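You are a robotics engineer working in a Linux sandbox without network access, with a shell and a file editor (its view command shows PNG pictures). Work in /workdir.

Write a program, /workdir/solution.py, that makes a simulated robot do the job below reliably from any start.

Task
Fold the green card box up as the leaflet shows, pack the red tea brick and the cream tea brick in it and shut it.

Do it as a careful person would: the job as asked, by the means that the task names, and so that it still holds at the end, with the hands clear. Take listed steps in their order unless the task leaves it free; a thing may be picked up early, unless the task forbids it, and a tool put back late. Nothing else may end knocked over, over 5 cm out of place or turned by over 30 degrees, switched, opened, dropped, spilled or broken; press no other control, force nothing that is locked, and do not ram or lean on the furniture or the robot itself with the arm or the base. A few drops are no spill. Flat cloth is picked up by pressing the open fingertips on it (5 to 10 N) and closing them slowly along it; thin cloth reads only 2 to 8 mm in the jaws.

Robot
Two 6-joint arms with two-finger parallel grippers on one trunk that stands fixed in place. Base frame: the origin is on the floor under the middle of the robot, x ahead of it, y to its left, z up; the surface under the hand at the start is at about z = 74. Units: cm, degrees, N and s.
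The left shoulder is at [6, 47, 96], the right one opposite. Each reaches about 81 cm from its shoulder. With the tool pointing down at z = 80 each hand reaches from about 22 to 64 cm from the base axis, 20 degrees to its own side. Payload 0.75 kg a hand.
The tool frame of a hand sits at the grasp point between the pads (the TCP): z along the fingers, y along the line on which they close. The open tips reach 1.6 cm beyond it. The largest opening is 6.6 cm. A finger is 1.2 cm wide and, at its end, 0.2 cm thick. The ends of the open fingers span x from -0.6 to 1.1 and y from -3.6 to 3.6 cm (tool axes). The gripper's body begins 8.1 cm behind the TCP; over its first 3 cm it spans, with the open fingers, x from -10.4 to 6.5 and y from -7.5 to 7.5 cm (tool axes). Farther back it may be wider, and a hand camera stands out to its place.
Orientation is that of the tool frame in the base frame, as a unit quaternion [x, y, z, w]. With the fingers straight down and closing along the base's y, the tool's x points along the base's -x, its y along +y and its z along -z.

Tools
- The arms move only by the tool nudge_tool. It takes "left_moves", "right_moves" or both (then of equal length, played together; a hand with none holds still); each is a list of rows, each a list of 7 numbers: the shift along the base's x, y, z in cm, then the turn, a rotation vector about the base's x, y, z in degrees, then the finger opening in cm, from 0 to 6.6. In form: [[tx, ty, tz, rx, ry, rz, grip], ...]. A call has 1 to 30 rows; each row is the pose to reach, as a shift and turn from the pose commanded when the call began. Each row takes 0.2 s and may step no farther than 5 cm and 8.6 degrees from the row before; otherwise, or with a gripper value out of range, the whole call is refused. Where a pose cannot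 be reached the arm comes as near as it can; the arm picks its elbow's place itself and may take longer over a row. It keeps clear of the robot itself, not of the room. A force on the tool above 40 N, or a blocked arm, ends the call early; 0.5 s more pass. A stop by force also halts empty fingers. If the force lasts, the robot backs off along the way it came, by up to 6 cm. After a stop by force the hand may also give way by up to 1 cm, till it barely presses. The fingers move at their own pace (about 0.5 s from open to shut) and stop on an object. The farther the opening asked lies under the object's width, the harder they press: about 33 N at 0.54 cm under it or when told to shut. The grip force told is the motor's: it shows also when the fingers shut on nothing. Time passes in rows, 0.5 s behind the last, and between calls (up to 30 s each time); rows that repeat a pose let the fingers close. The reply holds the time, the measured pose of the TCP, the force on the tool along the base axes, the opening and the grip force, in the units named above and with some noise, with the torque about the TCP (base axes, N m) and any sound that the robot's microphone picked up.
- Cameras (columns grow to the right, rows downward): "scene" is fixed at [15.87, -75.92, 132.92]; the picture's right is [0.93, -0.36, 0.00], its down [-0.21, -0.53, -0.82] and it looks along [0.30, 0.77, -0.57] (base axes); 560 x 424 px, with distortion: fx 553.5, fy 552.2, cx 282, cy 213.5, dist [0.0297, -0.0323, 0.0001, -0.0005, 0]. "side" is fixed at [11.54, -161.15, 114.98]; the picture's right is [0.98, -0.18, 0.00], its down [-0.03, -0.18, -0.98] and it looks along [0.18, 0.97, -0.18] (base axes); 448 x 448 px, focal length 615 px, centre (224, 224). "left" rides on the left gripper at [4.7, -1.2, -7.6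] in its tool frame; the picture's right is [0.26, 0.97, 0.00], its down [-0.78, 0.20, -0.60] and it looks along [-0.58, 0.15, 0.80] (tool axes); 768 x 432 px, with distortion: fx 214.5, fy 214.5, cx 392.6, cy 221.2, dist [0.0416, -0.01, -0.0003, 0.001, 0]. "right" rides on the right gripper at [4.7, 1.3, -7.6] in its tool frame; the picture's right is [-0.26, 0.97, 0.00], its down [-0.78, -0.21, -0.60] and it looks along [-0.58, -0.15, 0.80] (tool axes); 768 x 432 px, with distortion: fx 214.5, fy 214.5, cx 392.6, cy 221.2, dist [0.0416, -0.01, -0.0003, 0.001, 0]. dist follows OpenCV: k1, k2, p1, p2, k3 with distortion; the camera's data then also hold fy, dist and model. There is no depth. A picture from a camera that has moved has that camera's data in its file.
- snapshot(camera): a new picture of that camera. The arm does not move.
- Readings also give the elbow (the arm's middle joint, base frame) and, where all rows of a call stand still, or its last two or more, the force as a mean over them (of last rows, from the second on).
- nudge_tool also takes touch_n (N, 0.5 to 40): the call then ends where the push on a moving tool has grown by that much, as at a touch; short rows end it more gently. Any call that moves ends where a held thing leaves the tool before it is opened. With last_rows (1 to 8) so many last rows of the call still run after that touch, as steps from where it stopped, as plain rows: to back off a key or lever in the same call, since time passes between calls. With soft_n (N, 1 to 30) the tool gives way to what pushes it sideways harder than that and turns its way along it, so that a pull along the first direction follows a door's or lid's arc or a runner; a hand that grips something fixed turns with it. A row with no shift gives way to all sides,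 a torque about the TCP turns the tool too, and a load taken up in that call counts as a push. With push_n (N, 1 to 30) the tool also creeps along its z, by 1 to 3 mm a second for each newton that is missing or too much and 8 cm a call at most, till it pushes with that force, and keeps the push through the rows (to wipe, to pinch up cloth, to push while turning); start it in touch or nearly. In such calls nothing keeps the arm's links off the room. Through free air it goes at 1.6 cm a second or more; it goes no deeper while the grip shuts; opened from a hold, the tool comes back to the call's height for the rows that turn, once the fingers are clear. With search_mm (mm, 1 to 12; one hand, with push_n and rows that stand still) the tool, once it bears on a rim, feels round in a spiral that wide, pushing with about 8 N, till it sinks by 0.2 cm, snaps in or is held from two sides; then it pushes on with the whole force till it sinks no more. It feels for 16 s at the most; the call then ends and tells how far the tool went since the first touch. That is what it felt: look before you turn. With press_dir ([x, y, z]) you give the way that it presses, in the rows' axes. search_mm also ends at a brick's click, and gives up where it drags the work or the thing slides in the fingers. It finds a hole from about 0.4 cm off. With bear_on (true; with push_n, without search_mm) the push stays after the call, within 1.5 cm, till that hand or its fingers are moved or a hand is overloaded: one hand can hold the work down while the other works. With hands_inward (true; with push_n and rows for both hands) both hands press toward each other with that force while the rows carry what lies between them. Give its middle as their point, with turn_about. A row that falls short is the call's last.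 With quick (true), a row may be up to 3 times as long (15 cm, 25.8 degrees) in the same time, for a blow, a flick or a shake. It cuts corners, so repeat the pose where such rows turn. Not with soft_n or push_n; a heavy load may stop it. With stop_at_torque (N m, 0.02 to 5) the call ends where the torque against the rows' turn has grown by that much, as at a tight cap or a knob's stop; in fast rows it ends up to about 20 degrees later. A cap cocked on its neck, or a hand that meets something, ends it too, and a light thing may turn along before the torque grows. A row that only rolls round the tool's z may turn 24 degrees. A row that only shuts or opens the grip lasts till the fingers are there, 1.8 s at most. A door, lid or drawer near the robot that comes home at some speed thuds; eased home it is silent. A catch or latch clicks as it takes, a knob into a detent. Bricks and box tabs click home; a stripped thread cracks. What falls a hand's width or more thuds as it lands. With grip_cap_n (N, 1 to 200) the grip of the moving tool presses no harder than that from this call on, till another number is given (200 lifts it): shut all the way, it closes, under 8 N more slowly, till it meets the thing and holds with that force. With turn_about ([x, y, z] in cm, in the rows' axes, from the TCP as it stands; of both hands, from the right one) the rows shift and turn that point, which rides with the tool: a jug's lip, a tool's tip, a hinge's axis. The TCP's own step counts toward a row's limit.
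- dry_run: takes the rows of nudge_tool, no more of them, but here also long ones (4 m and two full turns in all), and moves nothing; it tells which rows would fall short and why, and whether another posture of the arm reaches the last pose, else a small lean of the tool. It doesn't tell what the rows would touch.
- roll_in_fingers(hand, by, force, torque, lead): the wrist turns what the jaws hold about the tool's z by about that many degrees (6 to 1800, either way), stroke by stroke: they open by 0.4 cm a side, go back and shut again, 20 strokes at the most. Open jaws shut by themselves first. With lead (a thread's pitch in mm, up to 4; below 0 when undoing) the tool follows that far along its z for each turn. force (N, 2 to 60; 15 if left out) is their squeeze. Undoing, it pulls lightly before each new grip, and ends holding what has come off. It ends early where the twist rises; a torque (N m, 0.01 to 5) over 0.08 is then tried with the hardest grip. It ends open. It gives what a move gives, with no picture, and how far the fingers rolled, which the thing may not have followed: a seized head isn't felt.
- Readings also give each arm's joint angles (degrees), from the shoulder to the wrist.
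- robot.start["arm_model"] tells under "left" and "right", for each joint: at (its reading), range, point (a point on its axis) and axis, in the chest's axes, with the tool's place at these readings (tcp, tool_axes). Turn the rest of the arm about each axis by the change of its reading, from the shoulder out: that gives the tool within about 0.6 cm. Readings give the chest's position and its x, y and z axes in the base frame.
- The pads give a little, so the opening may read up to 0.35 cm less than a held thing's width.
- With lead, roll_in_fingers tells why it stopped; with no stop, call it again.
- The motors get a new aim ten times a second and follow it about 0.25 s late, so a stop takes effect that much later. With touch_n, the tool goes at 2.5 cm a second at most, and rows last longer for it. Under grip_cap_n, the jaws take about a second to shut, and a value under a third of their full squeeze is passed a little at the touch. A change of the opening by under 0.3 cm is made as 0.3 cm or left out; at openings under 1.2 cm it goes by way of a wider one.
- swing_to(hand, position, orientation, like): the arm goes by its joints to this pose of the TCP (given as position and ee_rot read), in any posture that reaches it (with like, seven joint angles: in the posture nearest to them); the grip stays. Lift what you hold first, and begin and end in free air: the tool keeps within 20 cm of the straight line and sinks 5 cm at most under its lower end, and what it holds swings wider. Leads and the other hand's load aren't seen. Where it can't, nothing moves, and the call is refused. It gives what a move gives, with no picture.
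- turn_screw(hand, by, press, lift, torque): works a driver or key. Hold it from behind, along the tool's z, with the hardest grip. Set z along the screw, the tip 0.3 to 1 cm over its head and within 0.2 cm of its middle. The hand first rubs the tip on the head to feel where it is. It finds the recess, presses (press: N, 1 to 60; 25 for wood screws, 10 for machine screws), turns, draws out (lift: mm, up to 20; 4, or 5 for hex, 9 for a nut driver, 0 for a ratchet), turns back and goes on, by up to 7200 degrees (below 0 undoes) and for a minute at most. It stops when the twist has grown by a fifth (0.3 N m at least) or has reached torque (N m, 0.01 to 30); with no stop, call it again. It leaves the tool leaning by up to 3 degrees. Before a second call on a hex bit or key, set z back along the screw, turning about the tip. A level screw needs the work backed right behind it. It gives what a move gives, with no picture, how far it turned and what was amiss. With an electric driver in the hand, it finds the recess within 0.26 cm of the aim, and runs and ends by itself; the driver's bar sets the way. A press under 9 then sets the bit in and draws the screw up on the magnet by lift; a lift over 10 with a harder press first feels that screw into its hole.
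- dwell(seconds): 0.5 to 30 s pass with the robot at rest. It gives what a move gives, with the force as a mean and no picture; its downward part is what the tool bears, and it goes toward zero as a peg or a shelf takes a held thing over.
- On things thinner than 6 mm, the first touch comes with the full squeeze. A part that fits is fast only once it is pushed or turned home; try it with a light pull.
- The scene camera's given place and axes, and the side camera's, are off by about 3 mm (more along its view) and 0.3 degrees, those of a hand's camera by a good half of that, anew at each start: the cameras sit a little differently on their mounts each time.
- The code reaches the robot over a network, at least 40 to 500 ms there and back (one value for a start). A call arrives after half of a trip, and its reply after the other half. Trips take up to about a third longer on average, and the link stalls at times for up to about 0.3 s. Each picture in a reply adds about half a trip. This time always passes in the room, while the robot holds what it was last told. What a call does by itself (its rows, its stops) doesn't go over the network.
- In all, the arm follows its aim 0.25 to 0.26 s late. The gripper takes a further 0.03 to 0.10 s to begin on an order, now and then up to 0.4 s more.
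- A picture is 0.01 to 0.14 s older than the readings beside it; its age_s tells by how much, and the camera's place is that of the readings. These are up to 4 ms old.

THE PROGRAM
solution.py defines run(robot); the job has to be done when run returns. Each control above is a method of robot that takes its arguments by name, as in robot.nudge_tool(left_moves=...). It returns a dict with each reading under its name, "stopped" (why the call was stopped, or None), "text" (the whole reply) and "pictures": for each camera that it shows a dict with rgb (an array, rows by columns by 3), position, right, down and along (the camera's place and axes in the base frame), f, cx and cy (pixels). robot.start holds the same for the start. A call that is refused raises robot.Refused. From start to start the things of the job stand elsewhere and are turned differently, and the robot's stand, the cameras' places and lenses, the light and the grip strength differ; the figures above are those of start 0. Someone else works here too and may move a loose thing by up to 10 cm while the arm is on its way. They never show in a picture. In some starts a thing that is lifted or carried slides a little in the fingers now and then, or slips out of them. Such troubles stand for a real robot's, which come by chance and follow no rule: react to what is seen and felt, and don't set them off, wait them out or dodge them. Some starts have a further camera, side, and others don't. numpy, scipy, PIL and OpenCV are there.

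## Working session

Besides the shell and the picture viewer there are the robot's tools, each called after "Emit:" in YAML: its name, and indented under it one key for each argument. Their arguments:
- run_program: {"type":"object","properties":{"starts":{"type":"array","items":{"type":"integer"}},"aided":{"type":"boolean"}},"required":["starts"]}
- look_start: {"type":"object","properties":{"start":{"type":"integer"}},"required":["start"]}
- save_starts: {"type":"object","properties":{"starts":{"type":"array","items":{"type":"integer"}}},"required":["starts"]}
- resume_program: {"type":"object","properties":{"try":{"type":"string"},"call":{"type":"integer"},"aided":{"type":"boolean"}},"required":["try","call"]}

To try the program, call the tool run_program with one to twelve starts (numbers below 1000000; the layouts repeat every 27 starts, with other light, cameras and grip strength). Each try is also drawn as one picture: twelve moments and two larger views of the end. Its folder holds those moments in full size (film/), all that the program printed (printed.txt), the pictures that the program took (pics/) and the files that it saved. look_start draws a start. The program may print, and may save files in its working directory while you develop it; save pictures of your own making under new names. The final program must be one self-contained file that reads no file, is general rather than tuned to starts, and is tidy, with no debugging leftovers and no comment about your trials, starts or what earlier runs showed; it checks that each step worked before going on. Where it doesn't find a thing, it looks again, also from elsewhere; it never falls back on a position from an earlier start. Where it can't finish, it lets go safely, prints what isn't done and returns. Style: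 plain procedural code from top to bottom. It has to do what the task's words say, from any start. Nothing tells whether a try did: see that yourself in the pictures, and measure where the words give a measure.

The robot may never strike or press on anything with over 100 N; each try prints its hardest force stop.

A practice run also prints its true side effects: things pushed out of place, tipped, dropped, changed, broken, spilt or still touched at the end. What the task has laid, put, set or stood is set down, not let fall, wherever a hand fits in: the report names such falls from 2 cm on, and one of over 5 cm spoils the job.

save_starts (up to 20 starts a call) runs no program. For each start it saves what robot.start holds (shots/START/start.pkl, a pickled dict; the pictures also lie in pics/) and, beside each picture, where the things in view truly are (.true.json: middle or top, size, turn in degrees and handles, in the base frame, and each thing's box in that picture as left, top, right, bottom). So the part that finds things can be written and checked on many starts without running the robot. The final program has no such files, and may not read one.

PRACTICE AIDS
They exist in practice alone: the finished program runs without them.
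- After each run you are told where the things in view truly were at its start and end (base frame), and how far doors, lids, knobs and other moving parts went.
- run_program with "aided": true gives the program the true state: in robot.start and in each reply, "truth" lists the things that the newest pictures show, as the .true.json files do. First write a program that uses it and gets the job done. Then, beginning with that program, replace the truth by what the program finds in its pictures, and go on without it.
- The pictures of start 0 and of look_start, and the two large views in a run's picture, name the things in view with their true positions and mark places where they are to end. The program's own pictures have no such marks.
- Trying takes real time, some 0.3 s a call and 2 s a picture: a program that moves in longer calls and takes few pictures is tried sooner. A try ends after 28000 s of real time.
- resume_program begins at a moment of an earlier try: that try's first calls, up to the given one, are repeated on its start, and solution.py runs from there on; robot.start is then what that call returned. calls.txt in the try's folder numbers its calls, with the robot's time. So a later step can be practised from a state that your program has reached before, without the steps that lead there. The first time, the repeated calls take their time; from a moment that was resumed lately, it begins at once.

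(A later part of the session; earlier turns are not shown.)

```bash
cd /workdir && for r in 034 035 036 044; do sed -n '3,$p' runs/${r}_start20/solution.py; done; cut -c1-160 runs/035_start20/printed.txt | head -30; sed -n '3,$p' runs/045_start20/solution.py | head -8
```

```text
def run(robot):
    restore(robot,30,23); h='left'; look(h)
    for name,goal,enough,pose in (('side-',143,79,None),('side+',141,78,(38,16,-50)),('wing-',145,79,(42,14,-62)),('wing+',138,77,None),('flap',145,79,None)):
        if pose: slide(h,'side-',np.array(pose,float)); look(h)
        try: fold_strip(h,name,goal,enough)
        except GiveUp as e: print(e); break
        mark(name); rise(h)
def run(robot):
    restore(robot,34,'side+'); look('left')
    slide('left','side-',np.array([40,13,-50.])); look('left')
    for name in ('front ear+','back ear+','back ear-','front ear-'):
        spare,hand,style,pose=plan_ear(name); print(name,round(spare,1),hand,style)
        if name in ('front ear+','back ear+','front ear-'):
            if name!='front ear+': unpin('right')
            park(hand); pin(other(hand),pose,8); tell(other(hand),'pin')
        fold_ear(hand,name,style,146)
        peek('after',(hand,'scene'),use=True)
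        mark(name)
    unpin('left'); park('right'); peek('end',('left','scene'),use=True); mark('ears')
def run(robot):
    restore(robot,35,'ears'); look('left')
    slide('left','side-',np.array([42,11,-55.])); look('left')
    h='right'
    S=[(f,12) for f in (30,70,90)]+[(90,c) for c in (35,55,90)]
    way=lambda s:[on_edge(s,a) for a in (0,45)]+[rolling(s,*a) for a in S]
    spare,style=best_style(h,way); sp,pose=plan_pin('left',[(-3,0),(-9,0),(-14,0)],way(style)); print(spare,style,sp,local(pose[0]))
    pin('left',pose,16); tell('left','pin')
    p,M,g=on_edge(style,0,0.7); swing(h,p+EZ*6,M,g); look(h); mark('before')
    p,M,g=on_edge(style,0,0.7); go(h,p+EZ*0.8); settle(h)
    ARM[h]['spot']=tip_of(style[0],g)
    go(h,p,push=-EZ*3); tell(h,'down'); print(local(fingertip(h,style[0])))
    go(h,*on_edge(style,0),push=toward(-9,0,-1.5)); tell(h,'in'); print(local(fingertip(h,style[0])))
    for a in (5,10,20,30,45):
        c,s=ray(a)
        go(h,*on_edge(style,a),push=toward(-8*c-2.5*s,0,-8*s+2.5*c),pace=0.6); tell(h,f'up {a}'); print('   ',local(fingertip(h,style[0])),end=' '); peek('',(h,))
    mark('lifted')
    go(h,push=(0,0,0)); shift(h,toward(3,0,3)); look(h); tell('left'); mark('released')
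def run(robot):
    restore(robot,36,245); h='right'; style=(-1,32)
    look('left')
    way=[behind_wall(style,a) for a in (9,50,88)]+[rolling(style,70),on_edge(style,62,-1.2),on_inner_wall(style,(0,3,82),0)]
    sp,pose=plan_pin('left',[(-1.5,4),(-3,4)],way); print(sp)
    pin('left',pose,18); mark('pinned')
    lift_front(h,style); look(h); mark('lifted')
    if X[ANGLE['front']]<15: return
    hem(h,style); look(h); mark('hemmed')
    raise_front(h,style); tell(h,'over'); peek('',(h,)); mark('up')
    follow(h,[compass(style,4.6,7.6)],pace=0.4); tell(h,'over'); peek('',(h,))
    last=45
    for a,F in ((70,(-2,-6)),(90,(-1,-8)),(115,(0,-8)),(140,(0,-7)),(160,(0,-5)),(180,(0,-4))):
        follow(h,[rolling(style,b) for b in np.linspace(last,a,4)[1:]],push=toward(F[0],0,F[1]),pace=0.4); last=a
        tell(h,f'{a}'); print('   ',local(fingertip(h,-style[0])),heard(),end=' '); peek('',(h,))
        if a==90: unpin('left'); shift('left',toward(-8,0,3)); mark('free')
    mark('rolled')
    go(h,grip=0,push=(0,0,-3),rest=3); tell(h,'squeeze'); print(heard()); peek('',(h,))
    go(h,grip=4);  peek('open',(h,'left','scene'),use=True); mark('front')
#155 look TRUE (37.74,15.04,-47.8) s+=80 s-=81 
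#163 look TRUE (39.94,12.92,-49.9) s+=80 s-=80 
front ear+ 1.5 left (1, 8)
#168 pin r tcp [14.28 -6.38  1.73] miss [ 0.33 -0.27 -0.28] rot [-0.4 -0.2  0.1] F [ 0.  1. 13.] g 0.0 26.1 
#177 ear front ear+ got 0.2->0.39 want 146 is 132
#177  l tcp [4.84 7.38 4.3 ] miss [ 0.27  0.37 -0.03] rot [0.2 0.7 2.2] F [-2. -2.  0.] g 0.39 32.8 
#182 after TRUE (39.48,14.40,-54.1) s+=73 fe+=72 s-=80 
== mark front ear+ call 182
back ear+ 2.0 left (-1, 0)
#189 pin r tcp [13.75 -0.78  1.89] miss [ 0.13 -0.31 -0.32] rot [-0.7 -0.1 -0.3] F [ 0.  3. 11.] g 0.0 26.0 
#196 ear back ear+ got 0.2->0.2 want 146 is 144
#196  l tcp [-3.99  6.86  4.58] miss [ 0.39 -0.6   0.1 ] rot [-0.9 -1.1 -0.9] F [-1. -5.  2.] g 0.2 32.9 
#201 after TRUE (39.48,14.50,-54.1) s+=72 fe+=72 be+=78 s-=80 
== mark back ear+ call 201
back ear- 0.6 left (1, 0)
#207 ear back ear- got 0.2->0.2 want 146 is 145
#207  l tcp [-4.21 -6.6   4.38] miss [ 0.16  0.27 -0.03] rot [-0.2 -1.6  0.5] F [-2.  1.  1.] g 0.2 32.6 
#212 after TRUE (39.18,14.54,-53.5) front=-2 s+=72 fe+=72 be+=78 s-=81 be-=79 
== mark back ear- call 212
front ear- 1.8 right (1, 8)
#220 pin l tcp [-13.87   5.07   2.01] miss [-0.2  -0.06  0.  ] rot [-0.4  0.3  0.5] F [-3. -3. 18.] g 0.0 23.0 
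#226 ear front ear- got 0.2->0.2 want 146 is 146
#226  r tcp [ 4.53 -6.47  4.47] miss [ 0.54  0.1  -0.01] rot [-0.2 -0.5 -0.3] F [-1.  3. -2.] g 0.2 33.2 
#231 after TRUE (39.39,14.61,-52.7) be+=78 s-=80 fe-=79 be-=78 
== mark front ear- call 231
#237 end TRUE (39.42,14.60,-53.0) s+=72 fe+=72 be+=78 s-=80 fe-=79 be-=78 
== mark ears call 237
def run(robot):
    restore(robot,44,'lifted'); hand=h='right'; style=(-1,32)
    unpin('left'); sp,pose=plan_pin('left',[(-9,2)],[on_inner_wall(style,a,0) for a in ((45,58,11),(0,46,72))]); pin('left',pose,18)
    last = np.array([X[ANGLE[name]] for name in WALL])
    go(hand, *on_inner_wall(style, last, 2.0, 3.5))
    settle(hand, 0.2)
    go(hand, *on_inner_wall(style, last, 2.0))
    go(hand, grip=0); mark('pinched')
```

```bash
cd /workdir; wc -l src/*.py dev/*.py; cat src/10_base.py src/20_arm.py
```

```text
    64 src/10_base.py
   211 src/20_arm.py
   100 src/30_box.py
   184 src/40_see.py
    50 src/45_room.py
    62 src/50_moves.py
   155 src/60_fold.py
    80 src/62_ears.py
    26 src/65_carry.py
   139 src/70_front.py
    47 src/75_bricks.py
    84 src/80_lid.py
    39 dev/calib1.py
    16 dev/calib2.py
    36 dev/calib3.py
    22 dev/cam.py
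    22 dev/contacts.py
    30 dev/fric.py
    24 dev/fric2.py
    57 dev/geom.py
    74 dev/h.py
     7 dev/jtrace.py
    91 dev/lib.py
    17 dev/maps.py
   116 dev/old_60_fold.py
    28 dev/rec.py
    23 dev/show.py
    31 dev/stiff.py
     5 dev/sub.py
    12 dev/t1.py
     6 dev/t10.py
    12 dev/t11.py
    15 dev/t2.py
    13 dev/t3.py
    11 dev/t4.py
    10 dev/t5.py
     9 dev/t6.py
    10 dev/t7.py
    21 dev/t8.py
     7 dev/t9.py
     9 dev/trace.py
   111 dev/vis.py
  2086 total
"""Folds the green card box as the leaflet shows, packs the two tea bricks and shuts it.

Lengths are in cm, angles in degrees, forces in N.  Places on the box are given as (u, v, h):
u toward its front wall, v along that wall, h above the table.
"""
import re

import cv2
import numpy as np
from scipy.spatial.transform import Rotation

TABLE = 74.0
HANDS = ('left', 'right')
EX, EY, EZ = np.eye(3)
RAD = np.pi / 180

# What is known: box pose and crease angles, each arm's joint offsets, each camera's mounting error.
BOX = slice(0, 17)
OFFSET = {'left': slice(17, 23), 'right': slice(23, 29)}
MOUNT = {name: slice(29 + 6 * k, 35 + 6 * k) for k, name in enumerate(('left', 'right', 'scene', 'side'))}
X = np.zeros(53)
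COV = np.zeros((53, 53))
NOW = {}
ARM = {hand: {} for hand in HANDS}


class GiveUp(Exception):
    """A step that could not be done."""


# ---------------------------------------------------------------- geometry

def unit(v):
    return np.asarray(v, float) / np.linalg.norm(v)


def turn(vector):
    return cv2.Rodrigues(np.asarray(vector, float) * RAD)[0]


def turn_of(M):
    return Rotation.from_matrix(M).as_rotvec() / RAD


def wrap(angle):
    return (angle + 180) % 360 - 180


def heading(angle):
    return np.array([np.cos(angle * RAD), np.sin(angle * RAD), 0.0])


def axes(along, jaws):
    """Tool axes with the fingers along one direction, closing as near as can be along the other."""
    z = unit(along)
    y = unit(jaws - z * (jaws @ z))
    return np.column_stack([np.cross(y, z), y, z])


def leaning(azimuth, tilt, roll=0):
    """Fingers tilted from straight down toward an azimuth; at roll 0 the camera is on the low side."""
    return turn(EZ * azimuth) @ turn(-EY * tilt) @ np.diag([-1.0, 1, -1]) @ turn(EZ * roll)


# ---------------------------------------------------------------- the arms

UPPER_ARM, FOREARM, HAND, ELBOW_SET = 30.59, 30.0, 20.0, 11.31
STIFFNESS = np.array([90, 310, 280, 75, 105, 23]) * RAD   # N m a degree
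FRICTION = np.array([0.17, 0.75, 0.48, 0.08, 0.08, 0.25])  # degrees that a joint trails its command
JOINT_LOW = np.array([-170, -95, 20, -150, 12, -168])
JOINT_HIGH = np.array([170, 64, 160, 150, 120, 168])
WRIST_TO_TOOL = np.array([[0, 0, 1.0], [0, 1, 0], [-1, 0, 0]])


def joints(hand, p, M):
    """Joint angles for a tool pose; beyond reach they are those of the stretched arm."""
    w = p - HAND * M[:, 2] - ARM[hand]['shoulder']
    out, far = np.hypot(w[0], w[1]), min(np.linalg.norm(w), UPPER_ARM + FOREARM - 1e-3)
    waist = np.arctan2(w[1], w[0]) / RAD
    rise = np.arctan2(w[2], out) + np.arccos((UPPER_ARM ** 2 + far ** 2 - FOREARM ** 2) / (2 * UPPER_ARM * far))
    pitch = np.arctan2(w[2] - UPPER_ARM * np.sin(rise), out - UPPER_ARM * np.cos(rise)) / RAD
    shoulder = 90 - rise / RAD - ELBOW_SET
    N = (turn(EZ * waist) @ turn(-EY * pitch)).T @ M @ WRIST_TO_TOOL.T
    wrist = np.array([np.arctan2(N[1, 0], -N[2, 0]), np.arccos(np.clip(N[0, 0], -1, 1)), np.arctan2(N[0, 1], N[0, 2])])
    return np.r_[waist, shoulder, 90 - pitch - shoulder, wrist / RAD]


def chain(hand, q):
    """Tool pose, and each joint's axis and a point on it."""
    shoulder = ARM[hand]['shoulder']
    A = turn(EZ * q[0])
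    elbow = shoulder + UPPER_ARM * (A @ turn(EY * (q[1] + ELBOW_SET)))[:, 2]
    B = A @ turn(EY * (q[1] + q[2] - 90)) @ turn(EX * q[3])
    wrist = elbow + FOREARM * B[:, 0]
    M = B @ turn(EY * q[4]) @ turn(EX * q[5]) @ WRIST_TO_TOOL
    return (wrist + HAND * M[:, 2], M, np.array([EZ, A[:, 1], A[:, 1], B[:, 0], B[:, 1], M[:, 2]]),
            np.array([shoulder, shoulder, elbow, wrist, wrist, wrist]))


def margin(hand, way):
    """Degrees left to the nearest joint limit along a way through (place, axes, ...)."""
    q = np.unwrap([joints(hand, p, M) for p, M, *_ in way], period=360, axis=0)
    return min((q - JOINT_LOW).min(), (JOINT_HIGH - q).min())


def give(hand, q, force):
    """How far the joints yield when the pushing spot of the tool pushes with a force."""
    p, M, axis, point = chain(hand, q)
    return np.cross(axis, p + M @ ARM[hand]['spot'] - point) @ force / 100 / STIFFNESS


def sag(hand, q):
    _, M, _, point = chain(hand, q)
    out = (point[[2, 3]] - point[0]) @ heading(q[0])
    hand_out = out[1] + 10 * M[:, 2] @ heading(q[0])
    return np.array([0, 0.018 * out[0] + 0.015 * hand_out, 0.018 * (hand_out - out[0]), 0, 0, 0])


def read_joints(hand):
    reply = NOW['reply']
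    return joints(hand, np.array(reply[hand + '_position']), Rotation.from_quat(reply[hand + '_ee_rot']).as_matrix())


def tool(hand):
    """Where the tool truly is."""
    return chain(hand, read_joints(hand) + X[OFFSET[hand]])[:2]


def opening(hand):
    return NOW['reply'][hand + '_grip_width']


def forget_command(hand):
    """Takes up the pose where the arm stands as the one aimed at."""
    q = read_joints(hand)
    ARM[hand].update(aim=q, slack=np.zeros(6), trim=np.zeros(6), push=np.zeros(3),
                     command=chain(hand, q - sag(hand, q))[:2], unsure=np.diag([0.5] * 3 + [0.8] * 3) ** 2)


def recall_command(hand):
    """After a move through free air: corrects the copy kept of the commanded pose by where the arm came to."""
    arm = ARM[hand]
    (p, M), read = arm['command'], read_joints(hand)
    q = joints(hand, p, M)
    _, _, axis, point = chain(hand, q)
    change = np.linalg.inv(np.vstack([np.cross(axis, p - point).T * RAD, M.T @ axis.T]))
    noise = np.diag(0.25 + FRICTION * (1.3 - np.abs(arm['slack']))) ** 2
    gain = arm['unsure'] @ change.T @ np.linalg.inv(change @ arm['unsure'] @ change.T + noise)
    step = gain @ wrap(read - q - sag(hand, read) + FRICTION * arm['slack'])
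    arm['command'] = p + step[:3], M @ turn(step[3:])
    arm['unsure'] = arm['unsure'] - gain @ change @ arm['unsure'] + np.diag([0.02] * 3 + [0.04] * 3) ** 2


def command_for(hand, q, push):
    """The pose to command so that the arm, with its sag and friction, comes to q and pushes as asked."""
    arm = ARM[hand]
    load = give(hand, q, push)
    step = q - arm['aim'] + load - give(hand, q, arm['push'])
    arm['slack'] = np.clip(arm['slack'] + step / 0.06, -1, 1)
    arm['aim'], arm['push'] = q, push
    slack = np.where(arm['slack'] * load < -0.1, 0, arm['slack'])
    return chain(hand, q + load + arm['trim'] + FRICTION * slack - sag(hand, q))[:2]


def send(hand, poses, carrying=False, **options):
    """Plays a list of (place, axes, opening). False if it was ended early."""
    arm = ARM[hand]
    while poses:
        p0, M0 = arm['command']
        rows = [[float(value) for value in (*(p - p0), *turn_of(M @ M0.T), np.clip(grip, 0, 6.6))]
                for p, M, grip in poses[:30]]
        reply = NOW['reply'] = NOW['robot'].nudge_tool(**{hand + '_moves': rows}, **options)
        NOW['clicks'] = NOW.get('clicks', 0) + ''.join(re.findall('heard:.*', reply['text'])).count('click')
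        p, M, arm['grip'] = poses[len(rows) - 1]
        arm['command'] = p, M
        lost = re.search(r'row (\d+).*left the tool', reply['stopped'] or '')
        if lost and not carrying:
            kept = {key: arm[key] for key in ('aim', 'slack', 'push')}
            forget_command(hand)
            arm.update(kept)
            poses = poses[min(int(lost[1]), len(poses) - 1):]
            poses = between((*arm['command'], poses[0][2]), poses[0], 4.8, 8.4) + poses[1:]
        elif reply['stopped'] or 'out of reach' in reply['text']:
            forget_command(hand)
            return False
        else:
            poses = poses[30:]
    return True


def between(a, b, pace, spin):
    """Evenly spaced (place, axes, opening) from just after a up to b."""
    rotation = turn_of(b[1] @ a[1].T)
    count = int(np.ceil(max(np.linalg.norm(b[0] - a[0]) / pace, np.linalg.norm(rotation) / spin, 1)))
    return [(a[0] + (b[0] - a[0]) * f, turn(rotation * f) @ a[1], a[2] + (b[2] - a[2]) * f)
            for f in np.arange(1, count + 1) / count]


def aimed(hand):
    """The true pose and the opening that were last aimed at."""
    return (*chain(hand, ARM[hand]['aim'] + X[OFFSET[hand]])[:2], ARM[hand]['grip'])


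def run_joints(hand, path, push=None, rest=1, **options):
    """Runs along a list of (true joint angles, opening) while the push goes over to the new one."""
    arm = ARM[hand]
    old, new = arm['push'], arm['push'] if push is None else np.asarray(push, float)
    poses = [(*arm['command'], arm['grip'])]
    for k, (q, grip) in enumerate(path):
        force = old + (new - old) * (k + 1) / len(path)
        poses += between(poses[-1], (*command_for(hand, q - X[OFFSET[hand]], force), grip), 4.8, 8.4)
    return send(hand, poses[1:] + poses[-1:] * rest, **options)


def follow(hand, way, pace=1.5, spin=5.0, **options):
    """Runs in straight lines through true (place, axes, opening); None keeps the one before."""
    poses = [aimed(hand)]
    for stop in way:
        stop = [old if new is None else new for old, new in zip(poses[-1], stop)]
        lowest = min((stop[0] + stop[1] @ tip_of(side, max(stop[2], 0)))[2] for side in (1, -1))
        stop[0] = stop[0] + EZ * max(TABLE - 0.5 - lowest, 0)
        poses += between(poses[-1], stop, pace, spin)
    return run_joints(hand, [(joints(hand, p, M), grip) for p, M, grip in poses[1:]], **options)


def go(hand, p=None, M=None, grip=None, **options):
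    return follow(hand, [(p, M, grip)], **options)


def shift(hand, by, **options):
    return go(hand, aimed(hand)[0] + by, **options)


def settle(hand, within=0.12, tries=3):
    """Corrects the command till the tool stands where it was aimed; each joint comes in again from the same side."""
    arm = ARM[hand]
    for _ in range(tries):
        goal, (p, M) = aimed(hand), tool(hand)
        error = wrap(arm['aim'] - read_joints(hand))
        if np.linalg.norm(goal[0] - p) < within and np.linalg.norm(turn_of(goal[1] @ M.T)) < 8 * within:
            return True
        if np.abs(error).max() > 3:
            forget_command(hand)
            go(hand, *goal)
            continue
        arm['trim'] = np.clip(arm['trim'] + error, -2.5, 2.5)
        q, back = joints(hand, *goal[:2]), np.where(arm['slack'] < 0, 0.3, -0.3)
        run_joints(hand, [(q + back * f, goal[2]) for f in (1, 1, 0.5, 0)])
    return np.linalg.norm(aimed(hand)[0] - tool(hand)[0]) < 3 * within


def swing(hand, p, M, grip=None):
    """Goes by the joints, which is for free air."""
    start, goal = ARM[hand]['aim'] + X[OFFSET[hand]], joints(hand, p, M)
    count = int(np.ceil((np.abs(goal - start) / [3, 3, 4, 7, 7, 8]).max() + 1e-6))
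    grip = ARM[hand]['grip'] if grip is None else grip
    ARM[hand]['trim'] = np.zeros(6)
    done = run_joints(hand, [(start + (goal - start) * f, grip) for f in np.arange(1, count + 1) / count], push=(0, 0, 0))
    if done:
        recall_command(hand)
    return done


def begin(robot):
    start = robot.start
    NOW.update(robot=robot, reply=start)
    for hand in HANDS:
        ARM[hand].update(shoulder=np.array(start['chest position']) + start['arm_model'][hand]['point'][1], grip=6.6,
                         spot=np.zeros(3))
        forget_command(hand)
    X[:] = 0
    COV[:] = np.diag(np.r_[np.ones(17), [0.7, 0.6, 0.7, 1.5, 1.0, 1.8] * 2,
                           ([0.17] * 3 + [0.18] * 3) * 2, ([0.4] * 3 + [0.3] * 3) * 2] ** 2)
```

```bash
cd /workdir; cat src/30_box.py src/45_room.py src/50_moves.py src/60_fold.py
```

```text
# ---------------------------------------------------------------- the box

CARD = 0.27


def both_sides(half):
    return half + [(u, -v) for u, v in reversed(half)]


# name: panel it hangs on, a point of its crease, the crease's axis, its outline on the flat blank
PANELS = {
    'base': (None, None, None, both_sides([(-6.9, 7.68), (6.92, 7.68)])),
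    'front': ('base', (6.92, 0), (0, -1), both_sides([(6.92, 7.7), (11.02, 7.7)])),
    'top': ('front', (11.02, 0), (0, -1), both_sides([(11.02, 7.7), (11.3, 7.7), (11.3, 7.35), (11.7, 7.35)])),
    'inner': ('top', (11.7, 0), (0, -1),
              both_sides([(11.7, 7.35), (15.75, 7.1), (15.75, 5.9), (16.05, 5.8), (16.05, 2.6), (15.75, 2.5)])),
    'back': ('base', (-6.9, 0), (0, 1), both_sides([(-11.01, 7.65), (-6.9, 7.65)])),
    'lid': ('back', (-11.01, 0), (0, 1), both_sides([(-23.8, 7.25), (-11.01, 7.25)])),
    'flap': ('lid', (-23.8, 0), (0, 1), both_sides([(-27.0, 5.55), (-23.8, 6.7)]))}
SIGN = {'+': 1, '-': -1}
for tag, sign in SIGN.items():
    for name, parent, crease, axis, outline in (
            ('side', 'base', (0, 7.65), (sign, 0), [(-6.57, 7.65), (-6.57, 11.8), (6.57, 11.8), (6.57, 7.65)]),
            ('front ear', 'side' + tag, (6.57, 7.65), (0, -1),
             [(6.57, 8.0), (6.57, 11.6), (10.2, 11.6), (12.05, 10.55), (12.05, 8.0)]),
            ('back ear', 'side' + tag, (-6.57, 7.65), (0, 1),
             [(-11.32, 7.95), (-11.32, 10.55), (-9.3, 11.6), (-6.57, 11.6), (-6.57, 7.95)]),
            ('wing', 'lid', (-11.01, 7.2), (sign, 0),
             [(-23.0, 7.2), (-21.75, 10.55), (-15.1, 10.55), (-13.8, 9.9), (-12.7, 9.1), (-11.9, 8.27), (-11.45, 7.2)])):
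        PANELS[name + tag] = (parent, (crease[0], sign * crease[1]), axis, [(u, sign * v) for u, v in outline][::sign])
NAMES = list(PANELS)
ANGLE = {name: 2 + k for k, name in enumerate(NAMES) if k}
SLOTS = [[(6.27, sign * 2.4), (6.67, sign * 2.4), (6.67, sign * 6.0), (6.27, sign * 6.0)][::sign] for sign in (1, -1)]


def panel_frames(state):
    """For each panel the turn and shift that take (u, v, 0) of the flat blank to its place."""
    turns, shifts = [turn(EZ * state[2])], [np.array([state[0], state[1], TABLE + CARD / 2])]
    for name in NAMES[1:]:
        parent, crease, axis, _ = PANELS[name]
        k, crease = NAMES.index(parent), np.array([*crease, 0.0])
        fold = turn(np.array([*axis, 0.0]) * state[ANGLE[name]])
        shifts.append(shifts[k] + turns[k] @ (crease - fold @ crease))
        turns.append(turns[k] @ fold)
    return np.array(turns), np.array(shifts)


def on_panel(name, spot, angles=()):
    """A spot of the flat blank where it would be with some creases at other angles, and its panel's axes."""
    state = X.copy()
    for crease in angles:
        state[ANGLE[crease]] = angles[crease]
    turns, shifts = panel_frames(state)
    k = NAMES.index(name)
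    return turns[k] @ [*spot, 0] + shifts[k], turns[k]


def at(u, v, h):
    """A place given from the middle of the box's base."""
    return np.array([X[0], X[1], TABLE]) + toward(u, v, h)


def toward(u, v, h):
    return turn(EZ * X[2]) @ np.array([u, v, h], float)


def inside(outline, points):
    a = np.array(outline)
    b = np.roll(a, -1, 0)
    x, y = points[:, :1], points[:, 1:2]
    rise = np.where(b[:, 1] == a[:, 1], 1e-9, b[:, 1] - a[:, 1])
    crossed = ((a[:, 1] > y) != (b[:, 1] > y)) & (x < a[:, 0] + (y - a[:, 1]) * (b[:, 0] - a[:, 0]) / rise)
    return crossed.sum(1) % 2 == 1


def cut_edges(step=0.4):
    """Points along the cut edges: panel, (u, v) and the direction out of the card."""
    rows = []
    for k, name in enumerate(NAMES):
        joined = [PANELS[other][3] for other in NAMES if PANELS[other][0] == name or PANELS[name][0] == other]
        for outline in [PANELS[name][3]] + (SLOTS if k == 0 else []):
            for a, b in zip(np.array(outline), np.roll(outline, -1, 0)):
                length = np.linalg.norm(b - a)
                out = np.array([a[1] - b[1], b[0] - a[0]]) / length
                for f in (np.arange(int(length / step)) + 0.5) / max(int(length / step), 1):
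                    point = a + (b - a) * f
                    if not any(inside(other, (point + 0.08 * out)[None])[0] for other in joined):
                        rows.append([k, *point, *out])
    rows = np.array(rows)
    return rows[:, 0].astype(int), rows[:, 1:3], rows[:, 3:]


def hangs_on(name, other):
    return name is not None and (name == other or hangs_on(PANELS[name][0], other))


EDGE_PANEL, EDGE_POINT, EDGE_OUT = cut_edges()
MOVED_BY = np.array([[hangs_on(name, other) for other in NAMES[1:]] for name in NAMES])


# ---------------------------------------------------------------- keeping clear

PLATE = np.array([17.0, 83.0])  # how far ahead and how high the robot's own stand reaches
BODY = np.array([[(-1.5, -4.0, -8.1), (3.0, 4.0, -4.5)], [(-3.0, -7.5, -11.0), (3.0, 7.5, -8.1)],
                 [(-3.0, -4.0, -23.0), (3.0, 4.0, -11.0)], [(-10.4, -2.5, -14.5), (-3.0, 2.5, -8.6)],
                 [(3.0, -2.8, -12.0), (6.5, 2.8, -7.4)]])
BODY_POINTS = np.array([point for low, high in BODY for point in block(*np.linspace(low, high, 3).T)])
SHUT_FINGERS = np.array([[(-0.5, -1.0, -1.0), (1.4, 1.0, 0.5)], [(-1.0, -1.8, -3.0), (2.1, 1.8, -1.0)],
                         [(-1.4, -2.5, -8.1), (3.0, 2.5, -3.0)]])


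def gap_to_body(pose, points, boxes=BODY):
    """How far the nearest of some points is from a gripper's body."""
    local = ((points - pose[0]) @ pose[1])[:, None]
    return np.linalg.norm(local - np.clip(local, boxes[:, 0], boxes[:, 1]), axis=2).min(initial=99)


def raised_card():
    """Points along the edges of the card that stand up from the table."""
    turns, shifts = panel_frames(X)
    points = np.einsum('nij,nj->ni', turns[EDGE_PANEL, :, :2], EDGE_POINT) + shifts[EDGE_PANEL]
    return points[points[:, 2] > TABLE + 1]


def forearm(hand, pose):
    return np.linspace(*chain(hand, joints(hand, *pose[:2]))[3][2:4], 7)


def gap_between(hand, pose, other_pose):
    """How far apart the two arms are."""
    poses = {hand: pose, other(hand): other_pose}
    bodies = [poses[name][0] + BODY_POINTS @ poses[name][1].T for name in HANDS]
    links = [forearm(name, poses[name]) for name in HANDS]
    return min(np.linalg.norm(links[0][:, None] - links[1], axis=2).min() - 7,
               *(min(gap_to_body(poses[name], bodies[1 - k]), gap_to_body(poses[name], links[1 - k]) - 3.5)
                 for k, name in enumerate(HANDS)))


def other(hand):
    return HANDS[1 - HANDS.index(hand)]


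def room(hand, way, other_way=()):
    """What a way has to spare, in cm or in pairs of degrees; below 0 it will not do."""
    points = np.vstack([p + BODY_POINTS @ M.T for p, M, *_ in way])
    spare = [margin(hand, way) / 2, np.linalg.norm(np.maximum(points[:, ::2] - PLATE, 0), axis=1).min() - 1.8,
             points[:, 2].min() - TABLE - 0.8]
    if min(spare) > 0:
        spare += [gap_between(hand, pose, other_pose) - 2.5 for pose in way for other_pose in other_way]
    return min(spare)
# ---------------------------------------------------------------- simple moves

TIP = np.array([0.35, 0.0, 1.74])  # the fingers' ends in tool axes, when shut
EYE = np.array([4.7, 0.0, -7.6])
SIGHT = np.array([-0.58, 0.0, 0.81])
SAFE = TABLE + 14


def tip_of(side, grip):
    """The end of one finger's inner face, in tool axes."""
    return TIP + EY * side * grip / 2


def own_way(hand, p):
    """The azimuth from a hand's shoulder to a place."""
    d = p - ARM[hand]['shoulder']
    return np.arctan2(d[1], d[0]) / RAD


def rise(hand, height=SAFE):
    """Draws the hand up, and back toward its shoulder as far as its reach asks."""
    p, M, _ = aimed(hand)
    if p[2] < height:
        goal = np.array([p[0], p[1], height])
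        while joints(hand, goal, M)[2] < JOINT_LOW[2]:
            goal = goal - heading(own_way(hand, goal)) * 0.5
        go(hand, goal, push=(0, 0, 0), pace=2.5)


def park(hand):
    rise(hand)
    side = 1 if hand == 'left' else -1
    p = np.array([30, 30 * side, TABLE + 24])
    swing(hand, p, leaning(own_way(hand, p), 0), 6.6)


def look_at(hand, target, distance, skew=0, roll=0, tilt=0):
    """Brings a hand's camera over a place, leaning as far as its reach asks, and takes a picture."""
    while tilt < 60:
        M = leaning(own_way(hand, target) + skew, tilt, roll)
        p = target - M @ (EYE + SIGHT * distance)
        p[2] = max(p[2], TABLE + 8)
        if margin(hand, [(p, M)]) > 3:
            break
        tilt += 3
    swing(hand, p, M, 6.6)
    return take(hand)




def drag(hand, spot, goal):
    """Presses the fingertips on a spot of the flat card and draws it to a goal."""
    M = leaning(own_way(hand, spot), 0)
    while margin(hand, [(p - M @ TIP, M) for p in (spot, goal)]) < 3 and M[2, 2] < -0.7:
        M = turn(np.cross(heading(own_way(hand, spot)), EZ) * 4) @ M
    ARM[hand]['spot'] = TIP
    swing(hand, spot - M @ TIP + EZ * 5, M, 3.0)
    go(hand, spot - M @ TIP, push=-EZ * 6)
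    go(hand, goal - M @ TIP, push=-EZ * 6 + unit(goal - spot) * 2, pace=1.0)
    go(hand, push=(0, 0, 0), rest=0)
    shift(hand, EZ * 6)
# ---------------------------------------------------------------- folding panels that lie on the table

# panel: the middle of its crease, the way out to its edge, its width
STRIPS = {'flap': ((-23.8, 0), (-1, 0), 3.2), 'inner': ((11.36, 0), (1, 0), 4.39)}
for tag, sign in SIGN.items():
    STRIPS['side' + tag] = ((0, sign * 7.65), (0, sign), 4.15)
    STRIPS['wing' + tag] = ((-18.4, sign * 7.2), (0, sign), 3.35)
MOST_LEAN = 42


def ray(angle):
    return np.array([np.cos(angle * RAD), np.sin(angle * RAD)])


def slope(name):
    """The angle between a panel and the table."""
    return sum(X[ANGLE[part]] for part in (('front', 'top', 'inner') if name == 'inner' else (name,)))


def across(out, lean, style):
    """Tool axes with the jaws across a crease. The fingers lean inward, and tilt along the crease as the style says."""
    (cos, sin), (flip, tilt) = ray(lean), style
    opens = out * cos + EZ * sin
    return turn(opens * tilt) @ axes(out * sin - EZ * cos, flip * opens)


def corner(style):
    """How much lower than the middle of a tilted fingertip its corner lies."""
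    return 0.5 * abs(np.sin(style[1] * RAD))


def straddle(name, style, inset, lean, grip, lift=0.0):
    """Tool pose with one fingertip on the card inside a crease and the other, leaning up from it, outside."""
    (u, v), out, _ = STRIPS[name]
    out = toward(*out, 0)
    M = across(out, lean, style)
    height = CARD + lift + 0.2 * max(np.sin(lean * RAD), 0)
    return at(u, v, height) - out * inset - M @ tip_of(-style[0], grip) - across(out, lean, (1, 0))[:, 2] * corner(style), M, grip


def astride(name, style, angle, radius, grip):
    """Tool pose with the fingers on either face of a panel, their tips at a radius from its crease."""
    (u, v), out, _ = STRIPS[name]
    out, (cos, sin) = toward(*out, 0), ray(angle)
    M = across(out, angle - 90, style)
    return at(u, v, CARD / 2) + (out * cos + EZ * sin) * (radius + corner(style)) - M @ TIP, M, grip


def best_style(hand, way_for):
    """The way round of the jaws and the least tilt that leave a way room enough: that room, and the style."""
    best = None
    for tilt in (0, 10, -10, 18, -18, 25, -25, 32, -32):
        for flip in (1, -1):
            spare = min(room(hand, way_for((flip, tilt))), 1.5) - 0.02 * abs(tilt)
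            best = (spare, (flip, tilt)) if best is None or spare > best[0] else best
        if best[0] > 1.3 - 0.02 * abs(tilt):
            break
    return best


def fingertip(hand, side):
    p, M = tool(hand)
    return p + M @ tip_of(side, opening(hand))


def feel_flat_edge(hand, name, style, inset, grip):
    """Rolls on the outer fingertip, which stands on the table, till the inner one lands. Gives that lean."""
    lean, lowest = -(CARD / grip) / RAD - 3, np.inf
    for _ in range(9):
        ARM[hand]['spot'] = tip_of(0, grip)
        go(hand, *straddle(name, style, inset, lean, grip, -CARD - grip * np.sin(lean * RAD)), push=-EZ * 6)
        height = fingertip(hand, style[0])[2]
        if height > lowest + 0.025:
            break
        lean, lowest = lean + 1, min(lowest, height)
    return lean - max(height - lowest, 0) / grip / RAD


def prise(hand, name, style):
    """Grips from the card inside the crease to the panel's edge, and turns the hand up about the inner fingertip."""
    (u, v), out, width = STRIPS[name]
    out, rest, flip = toward(*out, 0), slope(name), style[0]
    flat = rest < 4
    inset = min(5.8 - width * np.cos(rest * RAD), 1.2 + rest / 16)
    lean, span = -5.5 if flat else -1, inset + width * np.cos(rest * RAD)
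    go(hand, *straddle(name, style, inset, lean, span + 0.7, width * np.sin(rest * RAD) + 0.9), pace=2.0)
    settle(hand)
    if flat:
        lean = feel_flat_edge(hand, name, style, inset, span + 0.7)
    ARM[hand]['spot'] = tip_of(-flip, span)
    go(hand, *straddle(name, style, inset, lean, span + 0.7), push=-EZ * 3, rest=0)
    go(hand, push=-EZ * 16, rest=0)
    lean -= 0.45
    go(hand, *straddle(name, style, inset, lean, span - 0.2)[:2], width - 1.4, push=-EZ * 17 - out * 3,
       grip_cap_n=14 if rest < 20 else 12)
    caught=(opening(hand), round(fingertip(hand,flip)[2]-fingertip(hand,-flip)[2],2))
    follow(hand, [(*straddle(name, style, inset, lean + (MOST_LEAN - lean) * f, span - 0.2 + (width - span) * f)[:2], None)
                  for f in np.linspace(0, 1, 10)[1:]], spin=6)
    note(hand, f'prise {name} rest {rest:.0f} a {inset:.1f} lean {lean:.1f} span {span:.2f} got {caught}->{opening(hand)} f {NOW["reply"][hand+"_finger_force"]}', name)
    inset = (at(u, v, 0) - fingertip(hand, -flip)) @ out
    follow(hand, [straddle(name, style, inset, lean, grip) for lean, grip in
                  zip(np.linspace(MOST_LEAN, 30, 5), np.linspace(opening(hand), 6.2, 5))],
           push=-EZ * 5, grip_cap_n=200, rest=0)
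    follow(hand, [straddle(name, style, inset, 30, 6.2, 0.5)], push=(0, 0, 0), rest=0)
    follow(hand, [straddle(name, style, inset, 30, 6.2, 5), over(name, style)], pace=2.0, spin=7)


def over(name, style):
    return straddle(name, style, 3.0, 0, 6.6, 6)


def bending(name, style, angle, back=0.0, lift=0.0):
    """Tool pose with one fingertip planted beyond a panel's reach and the other on its outer face."""
    width, (cos, sin) = STRIPS[name][2], ray(angle)
    inset, radius = width + 0.6, 0.62 * width
    span, height = inset + radius * cos + sin * CARD / 2 + back, radius * sin - (1 + cos) * CARD / 2
    return straddle(name, style, inset, np.arctan2(height, span) / RAD, min(np.hypot(span, height), 6.6), lift)


def bend(hand, name, style, goal):
    """Turns a raised panel on about its crease, well past upright, since it springs back."""
    rest = slope(name)
    go(hand, *bending(name, style, rest, 1.0, 3.0), pace=2.0)
    settle(hand, 0.2)
    ARM[hand]['spot'] = tip_of(-style[0], 4)
    go(hand, *bending(name, style, rest, 1.0), push=-EZ * 3, rest=0)
    go(hand, push=-EZ * 11, rest=0)
    follow(hand, [bending(name, style, angle) for angle in np.linspace(rest, goal, 14)], push=-EZ * 18, rest=3)
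    note(hand, f'bend {name} rest {rest:.0f} g {opening(hand)} f {NOW["reply"][hand+"_finger_force"]} tips {local(fingertip(hand,-style[0]))} {local(fingertip(hand,style[0]))} want {goal}', name)
    NOW['robot'].dwell(seconds=10)
    back = 0.6 * goal - 8
    follow(hand, [bending(name, style, angle) for angle in np.linspace(goal, back, 6)[1:]] + [bending(name, style, back, 1.0)],
           push=-EZ * 5, rest=0)
    go(hand, *bending(name, style, back, 1.0, 0.5), push=(0, 0, 0), rest=0)
    follow(hand, [bending(name, style, back, 1.0, 4.5), over(name, style)], pace=2.0, spin=7)


def strip_way(name, style):
    return [straddle(name, style, inset, lean, 5) for inset, lean in ((1.2, -5), (1.2, 20), (2.7, MOST_LEAN), (4.2, 30))]


def fold_strip(hand, name, goal, enough):
    """Bends a panel up to an angle, so that it springs back to no less than enough."""
    style = best_style(hand, lambda style: strip_way(name, style))[1]
    rise(hand, TABLE + 9)
    swing(hand, *over(name, style))
    for attempt in range(5):
        look(hand)
        if slope(name) >= enough:
            return
        if slope(name) < 50:
            prise(hand, name, style)
        else:
            bend(hand, name, style, goal)
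    print(f'the {name} is not folded')
```

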